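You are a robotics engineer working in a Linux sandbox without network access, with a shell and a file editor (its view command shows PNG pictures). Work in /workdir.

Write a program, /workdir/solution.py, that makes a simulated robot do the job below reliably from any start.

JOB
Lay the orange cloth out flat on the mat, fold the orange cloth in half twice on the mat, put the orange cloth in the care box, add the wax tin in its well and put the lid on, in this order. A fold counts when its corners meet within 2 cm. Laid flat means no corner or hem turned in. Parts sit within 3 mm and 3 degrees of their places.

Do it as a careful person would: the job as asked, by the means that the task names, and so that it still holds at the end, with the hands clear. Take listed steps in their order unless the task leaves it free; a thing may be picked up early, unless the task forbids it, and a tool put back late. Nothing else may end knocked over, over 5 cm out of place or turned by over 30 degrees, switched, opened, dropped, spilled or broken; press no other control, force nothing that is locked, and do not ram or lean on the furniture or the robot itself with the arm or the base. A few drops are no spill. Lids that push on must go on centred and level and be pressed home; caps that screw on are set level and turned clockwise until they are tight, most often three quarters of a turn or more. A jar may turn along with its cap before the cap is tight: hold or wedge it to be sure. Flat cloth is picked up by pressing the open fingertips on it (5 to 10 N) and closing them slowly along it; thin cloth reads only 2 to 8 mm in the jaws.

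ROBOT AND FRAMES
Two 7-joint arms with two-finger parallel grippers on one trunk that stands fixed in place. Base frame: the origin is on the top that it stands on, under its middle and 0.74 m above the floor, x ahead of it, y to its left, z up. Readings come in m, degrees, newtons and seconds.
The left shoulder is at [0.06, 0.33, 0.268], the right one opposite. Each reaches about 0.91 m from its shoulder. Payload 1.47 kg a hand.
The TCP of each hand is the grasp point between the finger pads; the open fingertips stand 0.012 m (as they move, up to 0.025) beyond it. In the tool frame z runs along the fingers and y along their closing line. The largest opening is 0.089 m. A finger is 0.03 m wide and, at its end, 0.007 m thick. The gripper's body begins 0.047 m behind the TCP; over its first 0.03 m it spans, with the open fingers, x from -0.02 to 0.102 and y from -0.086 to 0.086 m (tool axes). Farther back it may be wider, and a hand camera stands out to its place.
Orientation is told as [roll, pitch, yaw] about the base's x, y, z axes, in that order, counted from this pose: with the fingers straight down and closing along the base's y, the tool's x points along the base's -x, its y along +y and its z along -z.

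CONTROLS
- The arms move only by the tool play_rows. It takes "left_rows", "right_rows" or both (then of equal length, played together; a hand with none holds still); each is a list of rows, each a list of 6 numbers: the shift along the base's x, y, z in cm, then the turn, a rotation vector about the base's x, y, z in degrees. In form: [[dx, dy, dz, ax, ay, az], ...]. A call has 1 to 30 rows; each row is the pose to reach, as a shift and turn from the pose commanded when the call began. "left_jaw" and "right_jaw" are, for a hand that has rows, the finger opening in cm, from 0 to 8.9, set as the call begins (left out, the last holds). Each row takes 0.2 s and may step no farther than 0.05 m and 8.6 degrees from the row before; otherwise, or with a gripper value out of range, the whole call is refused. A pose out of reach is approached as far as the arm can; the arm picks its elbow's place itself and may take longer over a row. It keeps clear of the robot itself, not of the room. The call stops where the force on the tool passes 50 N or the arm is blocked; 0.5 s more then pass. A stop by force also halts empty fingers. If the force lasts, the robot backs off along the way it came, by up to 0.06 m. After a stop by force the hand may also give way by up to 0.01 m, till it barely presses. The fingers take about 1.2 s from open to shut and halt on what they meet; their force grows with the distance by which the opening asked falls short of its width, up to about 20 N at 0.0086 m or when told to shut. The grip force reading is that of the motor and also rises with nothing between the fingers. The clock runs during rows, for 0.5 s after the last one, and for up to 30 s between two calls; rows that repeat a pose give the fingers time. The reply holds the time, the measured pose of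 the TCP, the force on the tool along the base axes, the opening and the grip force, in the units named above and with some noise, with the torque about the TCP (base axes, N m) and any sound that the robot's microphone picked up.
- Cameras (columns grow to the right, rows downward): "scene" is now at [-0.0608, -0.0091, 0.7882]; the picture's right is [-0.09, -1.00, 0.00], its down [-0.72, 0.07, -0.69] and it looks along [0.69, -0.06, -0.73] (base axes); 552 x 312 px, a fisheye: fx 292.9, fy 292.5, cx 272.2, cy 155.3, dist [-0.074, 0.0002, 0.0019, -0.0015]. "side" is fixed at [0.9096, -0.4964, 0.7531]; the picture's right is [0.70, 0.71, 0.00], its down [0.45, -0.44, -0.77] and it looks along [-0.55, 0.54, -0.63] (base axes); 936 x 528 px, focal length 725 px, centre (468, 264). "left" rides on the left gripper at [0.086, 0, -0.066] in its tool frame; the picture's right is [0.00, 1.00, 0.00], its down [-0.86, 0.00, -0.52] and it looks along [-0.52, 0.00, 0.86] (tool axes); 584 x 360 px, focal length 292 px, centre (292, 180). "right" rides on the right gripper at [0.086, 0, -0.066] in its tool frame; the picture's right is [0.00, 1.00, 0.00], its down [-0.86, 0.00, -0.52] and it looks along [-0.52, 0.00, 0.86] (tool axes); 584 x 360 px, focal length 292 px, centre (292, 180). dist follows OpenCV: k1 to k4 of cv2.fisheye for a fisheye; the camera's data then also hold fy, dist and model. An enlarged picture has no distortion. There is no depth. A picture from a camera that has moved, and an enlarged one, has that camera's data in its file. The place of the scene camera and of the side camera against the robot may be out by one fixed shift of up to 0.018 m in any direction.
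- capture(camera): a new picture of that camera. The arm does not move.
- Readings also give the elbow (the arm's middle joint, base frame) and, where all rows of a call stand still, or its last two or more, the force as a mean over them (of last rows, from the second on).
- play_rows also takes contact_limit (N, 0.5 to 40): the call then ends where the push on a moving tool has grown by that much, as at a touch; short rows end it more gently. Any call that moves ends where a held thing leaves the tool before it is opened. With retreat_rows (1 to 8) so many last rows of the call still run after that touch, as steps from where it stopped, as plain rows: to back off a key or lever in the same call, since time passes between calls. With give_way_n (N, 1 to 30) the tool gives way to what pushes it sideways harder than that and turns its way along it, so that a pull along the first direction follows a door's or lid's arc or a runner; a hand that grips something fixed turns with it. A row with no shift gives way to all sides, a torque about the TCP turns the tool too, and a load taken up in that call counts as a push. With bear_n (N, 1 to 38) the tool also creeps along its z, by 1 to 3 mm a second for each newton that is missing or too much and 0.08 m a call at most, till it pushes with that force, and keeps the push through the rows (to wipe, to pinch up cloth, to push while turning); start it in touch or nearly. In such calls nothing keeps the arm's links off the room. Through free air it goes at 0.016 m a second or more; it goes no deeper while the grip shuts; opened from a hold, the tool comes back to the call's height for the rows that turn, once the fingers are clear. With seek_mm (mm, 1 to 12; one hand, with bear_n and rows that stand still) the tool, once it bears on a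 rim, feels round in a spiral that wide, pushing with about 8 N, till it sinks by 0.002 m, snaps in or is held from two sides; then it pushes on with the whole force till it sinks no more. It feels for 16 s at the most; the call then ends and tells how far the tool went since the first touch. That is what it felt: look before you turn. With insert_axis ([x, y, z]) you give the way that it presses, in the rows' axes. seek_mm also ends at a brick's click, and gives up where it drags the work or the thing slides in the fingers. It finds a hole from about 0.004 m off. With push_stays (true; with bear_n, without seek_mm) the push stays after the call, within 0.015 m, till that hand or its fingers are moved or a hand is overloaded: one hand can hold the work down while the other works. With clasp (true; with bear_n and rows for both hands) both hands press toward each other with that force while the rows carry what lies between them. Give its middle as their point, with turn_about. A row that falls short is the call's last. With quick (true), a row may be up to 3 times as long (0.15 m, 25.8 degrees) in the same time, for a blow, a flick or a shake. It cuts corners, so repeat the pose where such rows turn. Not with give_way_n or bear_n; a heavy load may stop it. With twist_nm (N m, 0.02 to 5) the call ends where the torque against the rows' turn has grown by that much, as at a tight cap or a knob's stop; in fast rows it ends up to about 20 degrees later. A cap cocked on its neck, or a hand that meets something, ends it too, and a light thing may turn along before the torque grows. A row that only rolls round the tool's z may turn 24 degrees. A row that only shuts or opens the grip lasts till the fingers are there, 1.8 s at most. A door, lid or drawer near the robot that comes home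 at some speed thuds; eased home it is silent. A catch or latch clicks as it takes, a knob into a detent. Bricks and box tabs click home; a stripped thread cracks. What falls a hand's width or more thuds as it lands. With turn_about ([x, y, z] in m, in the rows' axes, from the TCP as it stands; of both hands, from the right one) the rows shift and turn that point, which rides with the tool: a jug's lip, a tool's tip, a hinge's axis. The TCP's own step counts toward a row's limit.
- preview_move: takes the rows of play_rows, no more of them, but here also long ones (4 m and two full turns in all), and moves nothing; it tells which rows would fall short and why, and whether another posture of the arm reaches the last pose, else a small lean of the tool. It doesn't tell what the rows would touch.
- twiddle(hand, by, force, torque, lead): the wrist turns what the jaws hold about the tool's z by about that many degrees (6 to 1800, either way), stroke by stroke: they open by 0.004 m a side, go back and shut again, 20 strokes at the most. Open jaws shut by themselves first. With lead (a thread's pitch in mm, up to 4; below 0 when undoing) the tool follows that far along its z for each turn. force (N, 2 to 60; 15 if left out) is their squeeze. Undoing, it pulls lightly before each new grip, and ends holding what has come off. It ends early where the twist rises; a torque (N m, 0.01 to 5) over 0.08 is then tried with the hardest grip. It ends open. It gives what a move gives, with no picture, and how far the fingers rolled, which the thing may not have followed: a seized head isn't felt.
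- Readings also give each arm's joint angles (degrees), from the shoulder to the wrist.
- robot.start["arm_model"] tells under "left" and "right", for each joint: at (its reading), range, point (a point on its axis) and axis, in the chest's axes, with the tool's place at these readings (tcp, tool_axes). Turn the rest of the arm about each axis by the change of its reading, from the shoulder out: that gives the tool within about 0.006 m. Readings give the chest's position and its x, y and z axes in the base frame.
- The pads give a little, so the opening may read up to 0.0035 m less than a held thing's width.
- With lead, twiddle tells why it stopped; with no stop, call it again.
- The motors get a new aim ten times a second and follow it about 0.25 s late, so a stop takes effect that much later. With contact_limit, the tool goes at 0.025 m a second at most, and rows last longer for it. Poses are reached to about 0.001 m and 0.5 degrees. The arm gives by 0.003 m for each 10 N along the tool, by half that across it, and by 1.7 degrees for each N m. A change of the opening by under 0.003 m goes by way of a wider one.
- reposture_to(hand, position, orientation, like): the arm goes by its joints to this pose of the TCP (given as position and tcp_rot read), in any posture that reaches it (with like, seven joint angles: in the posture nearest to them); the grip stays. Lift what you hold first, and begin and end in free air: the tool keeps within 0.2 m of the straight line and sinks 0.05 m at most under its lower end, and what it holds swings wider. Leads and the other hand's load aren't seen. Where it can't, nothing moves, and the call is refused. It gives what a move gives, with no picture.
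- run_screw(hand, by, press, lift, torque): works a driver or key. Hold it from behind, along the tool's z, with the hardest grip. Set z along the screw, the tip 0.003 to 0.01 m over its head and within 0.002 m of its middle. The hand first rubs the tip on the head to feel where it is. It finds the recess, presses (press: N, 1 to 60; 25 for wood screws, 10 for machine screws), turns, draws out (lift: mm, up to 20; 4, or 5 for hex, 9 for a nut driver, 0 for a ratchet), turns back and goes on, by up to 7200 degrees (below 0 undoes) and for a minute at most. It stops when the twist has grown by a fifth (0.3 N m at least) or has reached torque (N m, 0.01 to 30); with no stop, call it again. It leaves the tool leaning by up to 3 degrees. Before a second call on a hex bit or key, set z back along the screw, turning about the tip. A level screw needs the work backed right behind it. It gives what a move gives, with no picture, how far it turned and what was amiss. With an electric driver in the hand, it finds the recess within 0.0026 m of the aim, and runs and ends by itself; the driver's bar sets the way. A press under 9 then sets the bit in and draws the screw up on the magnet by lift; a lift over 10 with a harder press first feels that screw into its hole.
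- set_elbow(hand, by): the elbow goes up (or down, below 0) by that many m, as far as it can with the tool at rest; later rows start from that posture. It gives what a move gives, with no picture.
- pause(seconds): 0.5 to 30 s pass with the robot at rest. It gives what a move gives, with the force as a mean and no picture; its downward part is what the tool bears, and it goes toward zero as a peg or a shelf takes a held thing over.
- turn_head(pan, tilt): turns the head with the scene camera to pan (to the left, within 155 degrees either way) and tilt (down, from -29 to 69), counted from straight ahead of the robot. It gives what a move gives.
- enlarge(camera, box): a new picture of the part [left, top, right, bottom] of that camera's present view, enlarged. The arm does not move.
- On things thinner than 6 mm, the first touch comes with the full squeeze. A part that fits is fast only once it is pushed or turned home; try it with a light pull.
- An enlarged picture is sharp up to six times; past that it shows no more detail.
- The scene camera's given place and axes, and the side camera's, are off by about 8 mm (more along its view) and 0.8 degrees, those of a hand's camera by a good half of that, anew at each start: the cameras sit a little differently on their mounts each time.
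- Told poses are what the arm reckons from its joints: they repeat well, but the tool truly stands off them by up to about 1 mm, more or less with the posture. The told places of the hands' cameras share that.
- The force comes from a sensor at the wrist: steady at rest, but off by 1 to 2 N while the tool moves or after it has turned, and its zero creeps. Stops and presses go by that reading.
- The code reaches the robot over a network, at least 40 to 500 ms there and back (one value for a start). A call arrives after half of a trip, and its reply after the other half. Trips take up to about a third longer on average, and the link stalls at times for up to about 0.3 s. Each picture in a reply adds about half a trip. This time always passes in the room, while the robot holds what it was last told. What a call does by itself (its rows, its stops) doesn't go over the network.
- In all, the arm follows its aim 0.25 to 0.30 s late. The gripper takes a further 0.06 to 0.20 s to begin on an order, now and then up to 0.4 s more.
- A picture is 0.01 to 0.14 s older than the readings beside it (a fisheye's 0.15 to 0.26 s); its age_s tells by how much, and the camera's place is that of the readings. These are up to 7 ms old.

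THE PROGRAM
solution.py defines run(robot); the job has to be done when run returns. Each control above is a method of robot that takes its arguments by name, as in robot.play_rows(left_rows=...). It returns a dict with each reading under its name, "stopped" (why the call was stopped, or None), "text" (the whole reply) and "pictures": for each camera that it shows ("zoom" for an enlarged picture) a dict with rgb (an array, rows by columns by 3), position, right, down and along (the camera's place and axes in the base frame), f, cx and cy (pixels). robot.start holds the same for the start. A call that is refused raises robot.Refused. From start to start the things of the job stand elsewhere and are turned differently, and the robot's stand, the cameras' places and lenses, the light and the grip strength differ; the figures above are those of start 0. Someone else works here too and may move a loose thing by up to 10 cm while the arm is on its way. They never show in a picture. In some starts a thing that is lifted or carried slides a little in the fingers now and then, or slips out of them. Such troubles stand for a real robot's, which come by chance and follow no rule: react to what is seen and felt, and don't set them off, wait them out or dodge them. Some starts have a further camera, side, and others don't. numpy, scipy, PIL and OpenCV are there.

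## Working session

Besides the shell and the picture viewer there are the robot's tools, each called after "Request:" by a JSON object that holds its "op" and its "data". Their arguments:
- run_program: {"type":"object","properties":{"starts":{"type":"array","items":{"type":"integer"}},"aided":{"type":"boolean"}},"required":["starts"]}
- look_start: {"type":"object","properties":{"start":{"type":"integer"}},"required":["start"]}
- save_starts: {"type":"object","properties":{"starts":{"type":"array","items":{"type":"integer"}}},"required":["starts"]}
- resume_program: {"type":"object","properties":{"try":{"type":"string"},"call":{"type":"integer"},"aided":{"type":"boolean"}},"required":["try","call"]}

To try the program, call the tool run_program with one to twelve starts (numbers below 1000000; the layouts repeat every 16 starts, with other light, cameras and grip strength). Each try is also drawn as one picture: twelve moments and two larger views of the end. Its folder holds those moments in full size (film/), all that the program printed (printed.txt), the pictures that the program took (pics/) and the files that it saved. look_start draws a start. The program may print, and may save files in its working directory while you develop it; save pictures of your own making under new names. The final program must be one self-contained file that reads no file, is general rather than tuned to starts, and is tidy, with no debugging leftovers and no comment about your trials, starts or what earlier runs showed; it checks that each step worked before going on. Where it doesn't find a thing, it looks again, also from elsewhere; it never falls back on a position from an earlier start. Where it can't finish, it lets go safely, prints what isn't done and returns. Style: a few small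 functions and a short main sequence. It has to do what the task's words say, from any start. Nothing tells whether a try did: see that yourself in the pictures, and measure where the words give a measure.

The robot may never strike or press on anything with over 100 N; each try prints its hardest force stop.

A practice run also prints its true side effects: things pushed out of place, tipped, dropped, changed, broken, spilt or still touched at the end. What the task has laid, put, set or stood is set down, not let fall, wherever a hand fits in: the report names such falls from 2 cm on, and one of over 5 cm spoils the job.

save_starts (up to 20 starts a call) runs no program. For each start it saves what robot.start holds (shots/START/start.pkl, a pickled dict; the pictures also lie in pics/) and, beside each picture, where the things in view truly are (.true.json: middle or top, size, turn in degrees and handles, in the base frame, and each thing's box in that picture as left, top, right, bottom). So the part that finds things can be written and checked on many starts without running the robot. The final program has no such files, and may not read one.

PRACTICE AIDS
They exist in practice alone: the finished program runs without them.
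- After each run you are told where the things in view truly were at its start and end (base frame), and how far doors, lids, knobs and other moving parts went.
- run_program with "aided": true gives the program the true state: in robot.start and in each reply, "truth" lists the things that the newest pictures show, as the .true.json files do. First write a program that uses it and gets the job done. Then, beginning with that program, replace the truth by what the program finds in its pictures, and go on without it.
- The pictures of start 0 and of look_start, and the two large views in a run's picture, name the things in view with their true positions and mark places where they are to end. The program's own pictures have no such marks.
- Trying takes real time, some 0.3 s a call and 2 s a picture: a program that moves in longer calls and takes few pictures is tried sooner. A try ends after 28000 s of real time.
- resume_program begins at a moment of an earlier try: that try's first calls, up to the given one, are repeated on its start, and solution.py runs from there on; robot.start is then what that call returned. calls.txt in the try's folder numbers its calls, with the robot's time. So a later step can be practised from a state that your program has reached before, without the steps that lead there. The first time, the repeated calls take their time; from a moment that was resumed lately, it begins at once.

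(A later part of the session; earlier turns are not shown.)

View /workdir/tmp/m.png

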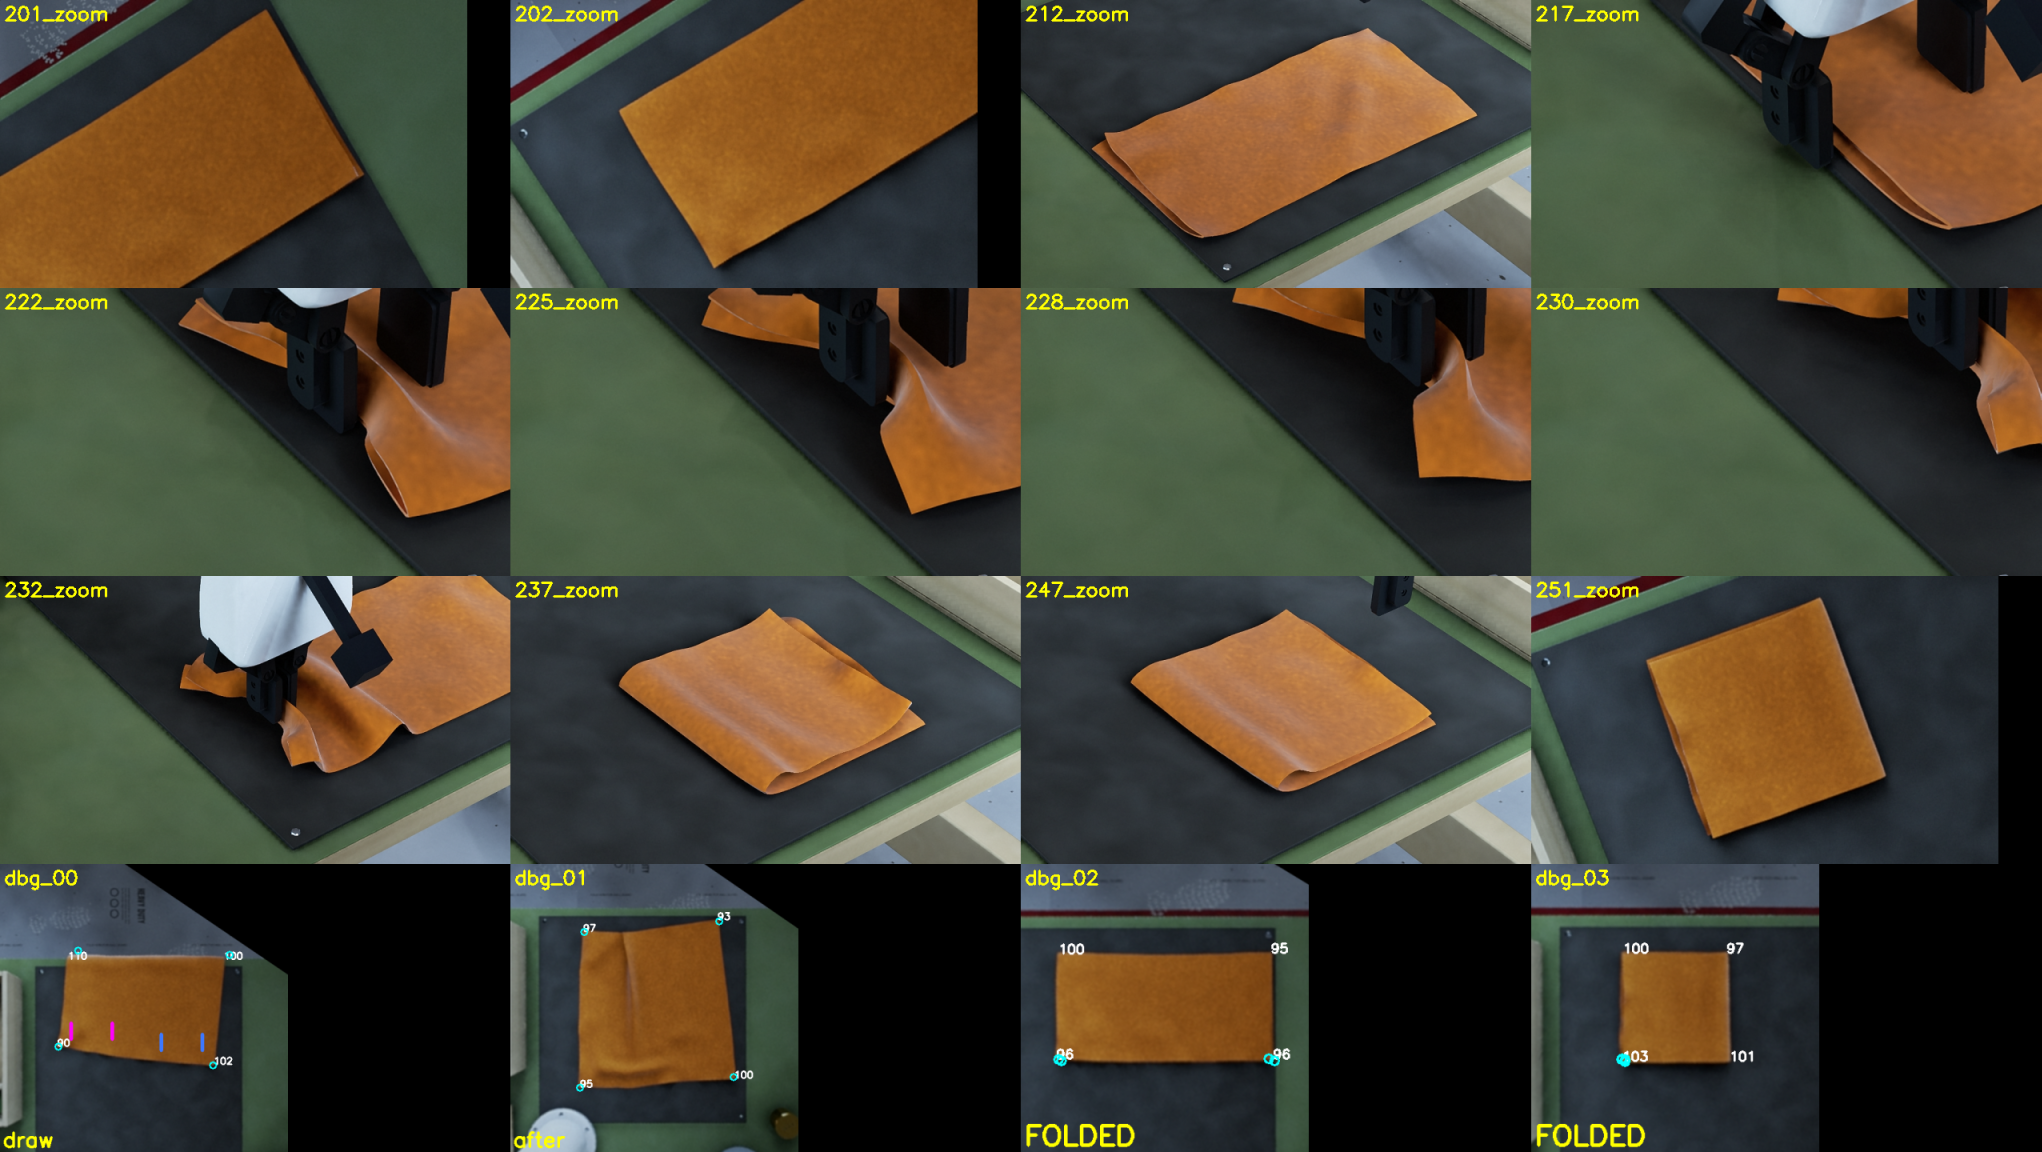

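```bash
cd /workdir; wc -l fin/*; cat fin/a_head.py fin/b_vision.py
```

```text
   71 fin/a_head.py
  216 fin/b_vision.py
  197 fin/c_motion.py
  128 fin/d_find.py
  368 fin/e_cloth.py
  122 fin/e_fold.py
  221 fin/f_parts.py
   52 fin/g_main.py
   83 fin/z_debug.py
 1458 total
"""Lay the cloth flat, fold it twice, pack it and the wax tin into the care box, put the lid on."""
from collections import namedtuple
from contextlib import suppress
from itertools import chain, permutations, product

import cv2
import numpy as np
from scipy.ndimage import gaussian_filter1d, minimum_filter1d
from scipy.optimize import least_squares
from scipy.spatial.transform import Rotation

HANDS = ('left', 'right')
SHOULDER = {'left': np.array([.06, .33]), 'right': np.array([.06, -.33])}
SHOULDER_Z = .268
FINGERS_DOWN = np.diag([-1., 1., -1.])
CAMERA_IN_TOOL = np.array([.086, 0., -.066])
UP, LEVEL = np.array([0., 0., 1.]), np.eye(3)


class Trouble(Exception):
    """A step that could not be done."""


# ---------------------------------------------------------------- geometry

def wrap(degrees):
    return (degrees + 180) % 360 - 180


def way(degrees):
    """Unit vector in the table's plane."""
    return np.array([np.cos(np.radians(degrees)), np.sin(np.radians(degrees))])


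def heading(v):
    return np.degrees(np.arctan2(v[1], v[0]))


def norm(v):
    return np.linalg.norm(v, axis=-1)


def unit(v):
    return v / norm(v)[..., None]


def cross(a, b):
    return a[..., 0] * b[..., 1] - a[..., 1] * b[..., 0]


def at(xy, z):
    """Points of the table's plane, raised to a height."""
    xy = np.asarray(xy, float)[..., :2]
    return np.concatenate([xy, np.broadcast_to(z, xy.shape[:-1])[..., None]], -1)


def turn(rotvec):
    return Rotation.from_rotvec(rotvec).as_matrix()


def leaning(degrees, toward):
    """The turn that swings hanging fingers toward a heading."""
    return turn(np.radians(degrees) * at(way(toward - 90), 0))


def hand_down(facing, lean=0, toward=None):
    """Tool axes with the fingers down and the camera's side facing a heading."""
    upright = turn(np.radians(facing + 180) * UP) @ FINGERS_DOWN
    return leaning(lean, facing if toward is None else toward) @ upright


# ---------------------------------------------------------------- pictures

# Colours as log(red/green), log(blue/green) against the table's own colour: middle and spread.
TINTS = {'table': ((0., 0.), (.11, .15)), 'mat': ((.15, .38), (.12, .15)),
         'wood': ((.35, .08), (.13, .2)), 'brass': ((.5, -.9), (.22, .55))}


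def chroma(rgb):
    smooth = cv2.GaussianBlur(rgb.astype(np.float32), (0, 0), .8) + 2
    return np.log(smooth[..., [0, 2]] / smooth[..., [1]])


def sample(image, uv):
    uv = np.asarray(uv, np.float32) - .5
    return cv2.remap(image, uv[..., 0], uv[..., 1], cv2.INTER_LINEAR)


class Camera:
    """What is learnt about a hand camera: the error of its mount and its colour cast."""

    def __init__(self):
        self.mount = np.zeros(6)
        self.greens = []

    def balance(self, rgb):
        tint = chroma(rgb).reshape(-1, 2)
        green = tint[(tint < -.12).all(1)]
        if len(green) > .1 * len(tint) and len(self.greens) < 5:
            self.greens.append(np.median(green, 0))
        return np.median(self.greens, 0) if self.greens else np.array([-.3, -.23])


class View:
    """One picture of a hand camera."""

    def __init__(self, picture, camera):
        self.rgb, self.camera = picture['rgb'], camera
        self.focal, self.middle = picture['f'], np.array([picture['cx'], picture['cy']])
        self.told_place = np.array(picture['position'])
        self.told_axes = np.array([picture[k] for k in ('right', 'down', 'along')])
        self.tint = chroma(self.rgb) - camera.balance(self.rgb).astype(np.float32)
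        rows, columns = np.indices(self.rgb.shape[:2])
        across, down = (columns - self.middle[0]) / self.focal, (rows - self.middle[1]) / self.focal
        self.clear = ((down < .15) | (abs(across) < .33)).astype(np.float32)

    def place(self):
        return self.told_place + self.camera.mount[3:] @ self.told_axes

    def axes(self):
        return turn(self.camera.mount[:3]) @ self.told_axes

    def project(self, points):
        local = (points - self.place()) @ self.axes().T
        return self.middle + self.focal * local[..., :2] / np.maximum(local[..., 2:], 1e-3)

    def like(self, colour):
        """How much each pixel looks like that colour, from 0 to 1."""
        middle, spread = TINTS[colour]
        return np.exp(-(((self.tint - middle) / spread) ** 2).sum(-1) ** 2).astype(np.float32)


class Map:
    """A square grid on a level plane; columns run along x, rows along y."""

    def __init__(self, middle, half, cell, z):
        self.origin, self.cell = np.asarray(middle, float) - half, cell
        self.size = int(2 * half / cell)
        self.points = at(self.xy(np.dstack(np.indices((self.size, self.size))[::-1])), z)

    def xy(self, pixel):
        return self.origin + np.asarray(pixel) * self.cell

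    def pixel(self, xy):
        return (np.asarray(xy)[..., :2] - self.origin) / self.cell

    def draw(self, view, image):
        return sample(image, view.project(self.points))

    def blend(self, views, colour, unseen):
        total, weight = .01 * unseen, .01
        for view in views:
            steep = ((view.place()[2] / norm(self.points - view.place())) ** 8).astype(np.float32)
            seen = self.draw(view, view.clear) * steep
            total, weight = total + seen * self.draw(view, view.like(colour)), weight + seen
        return total / weight


class Thing:
    """A rigid thing with an upright outline. Its pose is x, y, a turn in degrees, a rise and a tilt."""

    def __init__(self, name, colour, size, foot, top, pattern, round=False, rises=()):
        self.name, self.colour, self.foot, self.top = name, colour, foot, top
        self.half, self.pattern, self.round, self.rises = np.array(size) / 2, pattern, round, rises
        self.pose, self.yaws = np.zeros(6), [0] if round else range(0, 360, 3)

    @property
    def xy(self):
        return self.pose[:2].copy()

    @property
    def yaw(self):
        return self.pose[2]

    def axes(self):
        return np.array([way(self.yaw), way(self.yaw + 90)])

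    def point(self, local):
        return self.xy + np.asarray(local) @ self.axes()

    def tilt(self):
        return turn(at(self.pose[4:], 0))

    def solid(self, local, z):
        """Points of the thing in space, from their place in its own axes and their height over its foot."""
        return at(self.xy, self.pose[3]) + at(np.asarray(local) @ self.axes(), z) @ self.tilt().T

    def local(self, xy):
        return (np.asarray(xy)[..., :2] - self.xy) @ self.axes().T

    def distance(self, xy):
        """How far a point lies outside the thing."""
        return norm(np.maximum(abs(self.local(xy)) - self.half, 0))

    def outline(self):
        """Points round the outline and their outward directions, in the thing's own axes."""
        if self.round:
            outward = way(np.arange(0, 360, 6)).T
            return outward * self.half, outward
        outward = np.repeat(way(np.arange(0, 360, 90)).T, 20, 0)
        along = np.tile(np.linspace(-.92, .92, 20), 4)[:, None] * outward[:, ::-1]
        return (outward + along) * self.half, outward


def locate(thing, views, middle, half, avoid=(), rise=0):
    """Sets the thing roughly where its pattern of colours fits best; returns the fit, up to 1."""
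    grid = Map(middle, half, .005, thing.top + rise)
    layers = {part[0]: grid.blend(views, part[0], .3) for part in thing.pattern}
    free = np.ones((grid.size, grid.size), bool)
    for place in avoid:
        free &= norm(grid.points[..., :2] - place) > .05
    reach = int((norm(thing.half) + .03) / grid.cell)
    offsets = (np.dstack(np.indices((2 * reach + 1,) * 2)[::-1]) - reach) * grid.cell
    best = -1
    for yaw in thing.yaws:
        local, score = offsets @ np.array([way(yaw), way(yaw + 90)]).T, free
        for colour, wanted, inside in thing.pattern:
            kernel = inside(local[..., 0], local[..., 1]).astype(np.float32)
            share = cv2.filter2D(layers[colour], -1, kernel / kernel.sum(), borderType=cv2.BORDER_CONSTANT)
            score = score * (share if wanted else 1 - share)
        if score.max() > best:
            best = score.max()
            thing.pose = np.r_[grid.xy(np.unravel_index(score.argmax(), score.shape)[::-1]), yaw, rise, 0, 0]
    return max(best, 0) ** (1 / len(thing.pattern))


def edges(thing, view, reach):
    """Finds the thing's silhouette within reach pixels of where it is expected."""
    local, outward = thing.outline()
    z = np.where(((thing.local(view.place()) - local) * outward).sum(1) > 0, thing.foot, thing.top)
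    uv = view.project(thing.solid(local, z))
    along = unit(view.project(thing.solid(local + .001 * outward[:, ::-1] * [-1, 1], z)) - uv + 1e-9)
    normal = along[:, ::-1] * [-1, 1]
    steps = np.arange(-reach - 2.5, reach + 2.6, .5)
    lines = uv[:, None] + steps[:, None] * normal[:, None]
    colour, like = sample(view.rgb.astype(np.float32), lines), sample(np.minimum(4 * view.like(thing.colour), 1), lines)
    change = norm(colour[:, 7:-3] - colour[:, 3:-7])
    score = change * np.clip(like[:, :-10] - like[:, 10:], 0, 1)
    peak = abs(steps[5:-5] - steps[5:-5][score.argmax(1)][:, None]) <= 1.5
    weight = peak * change ** 4 + 1e-9
    found = uv + normal * ((weight * steps[5:-5]).sum(1) / weight.sum(1))[:, None]
    good = (score.max(1) > 8) & (sample(view.clear, lines).min(1) > .9)
    return local[good], z[good], found[good], normal[good]


def refine(thing, views, calibrate=False):
    """Fits the thing, and on request the camera's mount, to the edges seen; returns the share that fits."""
    camera = views[0].camera
    scale = np.r_[.01, .01, 3., np.array([.01, .05, .05]) * bool(thing.rises), [.008 * calibrate] * 6]
    for reach in (12, 6, 3, 2):
        hits, start = [(view, *edges(thing, view, reach)) for view in views], np.r_[thing.pose, camera.mount]

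        def misses(step):
            thing.pose, camera.mount = np.split(start + step * scale, 2)
            return np.concatenate([((view.project(thing.solid(local, z)) - found) * normal).sum(1)
                                   for view, local, z, found, normal in hits] + [.3 * step])

        left = misses(least_squares(misses, np.zeros(12), loss='cauchy', f_scale=reach / 5).x)[:-12]
    return (abs(left) < 1.4).sum() / len(thing.outline()[0])


def patch(x0, x1, y0, y1):
    return lambda x, y: (x > x0) & (x < x1) & (y > y0) & (y < y1)


def band(half_x, half_y, width):
    return lambda x, y: abs(np.maximum(abs(x) - half_x, abs(y) - half_y) - width / 2) < width / 2


def make_things():
    mat = Thing('mat', 'mat', (.39, .39), 0, .003, [
        ('mat', True, patch(-.19, .19, -.19, .19)),
        ('table', True, band(.195, .195, .015)), ('table', False, band(.17, .17, .02))])
    box = Thing('care box', 'wood', (.211, .262), 0, .056, [
        ('wood', True, band(.095, .121, .01)), ('wood', True, patch(-.105, .105, .121, .131)),
        ('mat', False, patch(-.1, .1, -.125, .06)), ('wood', False, patch(-.085, .055, .075, .115)),
        ('table', False, patch(-.1, .1, -.125, .06)), ('table', False, patch(-.095, .095, .07, .13)),
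        ('wood', False, band(.11, .135, .02))])
    lid = Thing('lid', 'wood', (.211, .262), .005, .013, [
        ('wood', True, patch(-.085, .085, -.11, .11)), ('wood', True, band(.085, .11, .02)),
        ('wood', False, band(.107, .133, .015))], rises=(.03, .055))
    tin = Thing('wax tin', 'brass', (.046, .046), .032, .032, [
        ('brass', True, lambda x, y: np.hypot(x, y) < .021),
        ('brass', False, lambda x, y: abs(np.hypot(x, y) - .04) < .008)], round=True)
    return mat, box, lid, tin
```

```bash
cd /workdir; cat fin/c_motion.py fin/d_find.py
```

```text
# ---------------------------------------------------------------- moving

WIDE = .089
STILL = [0.] * 6


def finger_reach(opening):
    """How far the fingertips stand beyond the TCP."""
    return .025 - .013 * (opening / WIDE) ** 3


def tip_pose(tip, axes, opening=0):
    return tip - axes[:, 2] * finger_reach(opening), axes


def bearing(hand, point):
    return heading(np.asarray(point)[:2] - SHOULDER[hand])


def stretch(hand, position, axes):
    """Distance from the shoulder to the wrist for a pose of the tool."""
    arm = position - .247 * axes[:, 2] - at(SHOULDER[hand], SHOULDER_Z)
    return norm(arm - .076 * unit(arm - axes[:, 2] * (arm @ axes[:, 2])))


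def leaned(hand, tip, axes, toward=None, most=50):
    """Tool axes, leaning toward or away from a heading no more than the reach to a point demands, or None."""
    for lean in sorted(range(-most, most + 1), key=abs):
        tilted = leaning(lean, bearing(hand, tip) if toward is None else toward) @ axes
        if .17 < stretch(hand, tip_pose(tip, tilted)[0], tilted) < .625:
            return tilted
    return None


def split(axes):
    """Tool axes as the camera side's heading and a rotation vector of lean."""
    normal = np.cross(-UP, axes[:, 2])
    lean = normal * np.arctan2(norm(normal), -axes[2, 2]) / max(norm(normal), 1e-9)
    return heading((turn(-lean) @ axes)[:, 0]), lean


def swing(before, after):
    return Rotation.from_matrix(after @ before.T).as_rotvec()


def rows_needed(before, after, step):
    return max(norm(after[0] - before[0]) / step, np.degrees(norm(swing(before[1], after[1]))) / 8)


class Rig:
    """The robot's controls in terms of poses: (TCP position, tool axes)."""

    def __init__(self, robot):
        self.robot, self.state = robot, robot.start
        self.cameras = {hand: Camera() for hand in HANDS}

    def position(self, hand):
        return np.array(self.state[hand + '_position'], float)

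    def axes(self, hand):
        return Rotation.from_euler('xyz', self.state[hand + '_tcp_rot'], degrees=True).as_matrix() @ FINGERS_DOWN

    def pose(self, hand):
        return self.position(hand), self.axes(hand)

    def opening(self, hand):
        return self.state[hand + '_opening']

    def force(self, hand):
        return np.array(self.state[hand + '_contact_force'], float)

    def tip(self, hand):
        return self.position(hand) + self.axes(hand)[:, 2] * finger_reach(self.opening(hand))

    def command(self, rows, jaw=None, **options):
        """One call of play_rows; returns why it stopped, or an empty text."""
        for hand in rows:
            options[hand + '_rows'] = np.round(rows[hand], 3).tolist()
            if jaw is not None:
                options[hand + '_jaw'] = round(100 * jaw, 2)
        self.state = self.robot.play_rows(**options)
        return self.state['stopped'] or ''

    def hold(self, hands, rows, jaw=None, **options):
        return self.command({hand: [STILL] * rows for hand in hands}, jaw, **options)

    def follow(self, paths, jaw=None, **options):
        """Plays a list of poses for each hand."""
        base = {hand: self.pose(hand) for hand in paths}
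        while any(paths.values()):
            stop = self.command({hand: [[*100 * (position - base[hand][0]), *np.degrees(swing(base[hand][1], axes))]
                                        for position, axes in path[:30]] for hand, path in paths.items()},
                                jaw, **options)
            if not stop:
                done, base = 30, {hand: path[:30][-1] for hand, path in paths.items()}
            elif 'left the tool' in stop and all(self.opening(hand) > .012 for hand in paths):
                base = {hand: self.pose(hand) for hand in paths}
                done = np.argmin(sum(np.array([rows_needed(base[hand], pose, .04) for pose in path])
                                     for hand, path in paths.items()))
            else:
                return stop
            paths = {hand: path[done:] for hand, path in paths.items()}
        return ''

    def move(self, waypoints, step=.04, jaw=None, **options):
        """Goes straight through each hand's waypoints, the hands keeping time with each other."""
        paths = {hand: [self.pose(hand)] for hand in waypoints}
        for poses in zip(*waypoints.values()):
            legs = {hand: (paths[hand][-1], pose) for hand, pose in zip(waypoints, poses)}
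            count = int(max(rows_needed(*leg, step) for leg in legs.values())) + 1
            for hand, ((start, before), (end, after)) in legs.items():
                paths[hand] += [(start + share * (end - start), turn(share * swing(before, after)) @ before)
                                for share in np.arange(1, count + 1) / count]
        return self.follow({hand: path[1:] for hand, path in paths.items()}, jaw, **options)

    def shift(self, hands, *offsets, **options):
        """Moves the hands by offsets from where they are now."""
        return self.move({hand: [(self.position(hand) + offset, self.axes(hand)) for offset in offsets]
                          for hand in hands}, **options)

    def arc(self, hand, position, axes):
        """The way to a pose, clear of the shoulder and with the wrist's turn in range, as a function of 0 to 1."""
        ends = np.array([np.r_[point, wrap(facing - bearing(hand, point)), lean] for point, (facing, lean) in
                         ((self.position(hand), split(self.axes(hand))), (position, split(axes)))])
        wrist = self.state[hand + '_joint angles'][6] * (1 if hand == 'left' else -1)
        ends[0, 3] = wrist + wrap(ends[0, 3] - wrist)
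        nearest = min(.27, *norm(ends[:, :2] - SHOULDER[hand]))

        def pose(share):
            x, y, z, twist, *lean = ends[0] + share * (ends[1] - ends[0])
            side, radius = bearing(hand, [x, y]), max(nearest, norm([x, y] - SHOULDER[hand]))
            return at(SHOULDER[hand] + radius * way(side), z), turn(lean) @ hand_down(side + twist)
        return pose

    def travel(self, goals, jaw=None, step=.048):
        """Takes each hand through free air to its goal and checks that it arrived."""
        arcs = {hand: self.arc(hand, *goal) for hand, goal in goals.items()}
        count = int(max(50 * rows_needed(arc(k / 50), arc((k + 1) / 50), step)
                        for arc in arcs.values() for k in range(50))) + 1
        stop = self.follow({hand: [arc((k + 1) / count) for k in range(count)] for hand, arc in arcs.items()}, jaw)
        self.expect(goals, stop)
        for hand in goals:
            self.raise_elbow(hand)

    def raise_elbow(self, hand):
        """Brings an elbow that has strayed sideways back over its arm."""
        elbow = np.array(self.state[hand + '_elbow'][:2]) - SHOULDER[hand]
        if abs(cross(way(bearing(hand, self.position(hand) - .25 * self.axes(hand)[:, 2])), elbow)) > .07:
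            with suppress(self.robot.Refused):
                self.state = self.robot.set_elbow(hand=hand, by=.15)

    def expect(self, goals, stop=''):
        for hand, goal in goals.items():
            if rows_needed(self.pose(hand), goal, .015) > 1:
                raise Trouble(f'the {hand} hand did not get to its place {stop}')

    def view(self, hand):
        return View(self.robot.capture(camera=hand)['pictures'][hand], self.cameras[hand])

    def zoom(self, hand, view, point, half):
        """An enlarged view of what lies within half of a point."""
        pixels = half * view.focal / norm(point - view.place())
        middle, reach = view.project(point), np.array([1.62, 1.]) * pixels
        box = np.clip([middle - reach, middle + reach], 0, view.rgb.shape[1::-1])
        reply = self.robot.enlarge(camera=hand, box=box.astype(int).ravel().tolist())
        return View(reply['pictures']['zoom'], self.cameras[hand])

    def look(self, hand, xy, height, twist=0, lean=24):
        """A view from above a point, or from as near to that as the arm comfortably gets."""
        side = bearing(hand, xy)
        axes = hand_down(side + twist, lean)
        for radius in sorted(np.arange(.25, .75, .01), key=lambda r: abs(r - norm(xy - SHOULDER[hand]))):
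            position = at(SHOULDER[hand] + radius * way(side), height) - axes @ CAMERA_IN_TOOL
            if .2 < stretch(hand, position, axes) < .6:
                break
        self.travel({hand: (position, axes)}, WIDE)
        return self.view(hand)


def let_go(rig, hands, opening, rise=.1):
    rig.hold(hands, 2, jaw=opening)
    rig.shift(hands, .02 * UP, rise * UP, step=.035)


def slide(rig, hands, offset, force, rows=3, jaw=None):
    """Moves the fingertips along the surface that they press on, by one offset or by one for each hand."""
    return rig.command({hand: [[*100 * whole * (k + 1) / rows, 0, 0, 0, 0] for k in range(rows)]
                        for hand, whole in zip(hands, np.broadcast_to(offset, (len(hands), 2)))}, jaw, bear_n=force)


def press(rig, hands, force):
    for _ in range(4):
        rig.hold(hands, 2, bear_n=force)
        if all(rig.force(hand)[2] > .55 * force for hand in hands):
            return


# ---------------------------------------------------------------- finding things

PARKED = {'left': (np.array([.33, .45, .3]), hand_down(20)), 'right': (np.array([.3, -.45, .3]), hand_down(-20))}
PARKED_JOINTS = [0, -42, 0, 140, 0, 83, 0]
WORK_AREA = np.array([.35, .15]), .7


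def other(hand):
    return HANDS[hand == 'left']


def park(rig, hand):
    """Takes a hand out of the way and unwinds its arm if that has got into an odd posture."""
    position, axes = PARKED[hand]
    if norm(rig.position(hand) - position) > .02:
        with suppress(Trouble):
            rig.travel({hand: PARKED[hand]})
    if abs(np.subtract(rig.state[hand + '_joint angles'], PARKED_JOINTS)).max() > 100:
        log('   REPOSTURE', hand, rig.state[hand + '_joint angles']) #D
        angles = Rotation.from_matrix(axes @ FINGERS_DOWN).as_euler('xyz', degrees=True)
        rig.state = rig.robot.reposture_to(hand=hand, position=position.tolist(), orientation=angles.tolist(), like=PARKED_JOINTS)
    rig.expect({hand: PARKED[hand]})


def look_at(rig, xy, height):
    """A view of a place, by the left hand wherever that gets there easily."""
    hand = 'left' if xy[1] > -.04 or xy[1] > -.12 and xy[0] > .3 else 'right'
    park(rig, other(hand))
    close = norm(xy - SHOULDER[hand]) < .25 and height < .4
    return rig.look(hand, xy, height, lean=0 if close else 25)


def sweep(rig, hand, sides=(80, 15, -45), radius=.35):
    """Views of the table from high above, round the hand's shoulder."""
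    park(rig, other(hand))
    sign = 1 if hand == 'left' else -1
    return [rig.look(hand, SHOULDER[hand] + radius * way(sign * side), .55) for side in sides]


def wide_searches(rig):
    """Ever more views of the table, for as long as the caller asks for them."""
    views = []
    for hand, sides, radius in (('left', (80, 15, -45), .35), ('right', (20, -35), .3), ('left', (-30, 10, 50), .5)):
        views += sweep(rig, hand, sides, radius)
        yield views


def face_front(mat, views):
    """Turns the mat's frame so that its -y side is the one at the table's edge."""
    grid = Map(mat.xy, .5, .01, 0)
    table, local = grid.blend(views, 'table', 0), mat.local(grid.points)
    beyond = [table[local @ way(side - 90) > .23].mean() + (way(mat.yaw + side - 90)[0] < 0) for side in (0, 90, 180, 270)]
    mat.pose[2] = wrap(mat.yaw + 90 * np.argmin(beyond))


def turn_by_print(thing, view, side):
    """Turns the thing's frame so that its end with the most print lies on that side along y."""
    x, y = np.meshgrid(np.arange(-.07, .07, .001), np.arange(.055, .1, .001))
    grey = view.rgb.mean(2).astype(np.float32)
    ink = [sample(cv2.blur(grey, (9, 9)) - grey, view.project(thing.solid(np.dstack([x, end * y]), thing.top))).std()
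           for end in (side, -side)]
    log('   print', thing.name, ink) #D
    thing.pose[2] = wrap(thing.yaw + 180 * (ink[1] > ink[0]))


def survey(rig, mat, box, loose):
    """Finds the mat and the box, calibrates the left camera, and notes roughly where the loose things are."""
    for views in wide_searches(rig):
        if locate(mat, views, *WORK_AREA) > .65:
            break
    else:
        raise Trouble('the mat was not found')
    park(rig, 'right')
    spot = SHOULDER['left'] + max(.33, norm(mat.xy - SHOULDER['left'])) * unit(mat.xy - SHOULDER['left'])
    views = views + [rig.look('left', spot, .5, -65), rig.look('left', spot, .45, 65)]
    refine(mat, [view for view in views if view.camera is rig.cameras['left']], calibrate=True)
    face_front(mat, views)
    for thing in (box, *loose):
        locate(thing, views, *WORK_AREA)
    turn_by_print(box, find(rig, box), 1)
    box.yaws = box.yaw + np.arange(-30, 31, 3)


def fit_share(thing, view):
    """Fits the thing; a lid counts only if it is wood all over and nowhere below the table."""
    share = refine(thing, [view])
    if thing.rises:
        face = thing.solid(Map(np.zeros(2), 1, .05, 0).points[..., :2] * .9 * thing.half, thing.top)
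        seen = sample(view.clear, view.project(face)) > .5
        wood = sample(view.like(thing.colour), view.project(face)) > .1
        log('      face %.2f %.3f' % ((wood & seen).sum() / max(seen.sum(), 1), face[..., 2].min())) #D
        share *= (wood & seen).sum() > .85 * seen.sum() and face[..., 2].min() > .003
    return share, thing.pose


def sight(thing, view):
    """Fits the thing to one view, about the place where it was last seen; tells whether it is there."""
    known = thing.pose.copy()
    fits = [fit_share(thing, view)]
    for rise in (0, *thing.rises):
        tried = []
        while (len(tried) < 3 and max(share for share, _ in fits) < .9
               and locate(thing, [view], known[:2], .17 + norm(thing.half), tried, rise) > .55):
            tried.append(thing.xy)
            fits.append(fit_share(thing, view))
    log('   sight', thing.name, [('%.2f' % a, b) for a, b in fits]) #D
    share, pose = max(fits, key=lambda fit: fit[0])
    seen = share > (.5 if thing.round or pose[3] > .02 else .72)
    thing.pose = pose if seen else known
    return seen


def find(rig, thing):
    """Measures the thing from straight above, searching the table if it is not where it was last seen."""
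    searches, tried = wide_searches(rig), []
    for _ in range(6):
        expected = thing.xy
        view = look_at(rig, expected, .3 if thing.round else .43)
        if not sight(thing, view):
            tried.append(expected)
            if locate(thing, next(searches, [view]), *WORK_AREA, tried) < .5:
                thing.pose[:2] = tried.pop(0)
        elif norm(thing.xy - expected) < .04:
            log('   found', thing.name, thing.pose - true_pose(rig, thing)) #D
            return view
    raise Trouble(f'the {thing.name} was not found')
```

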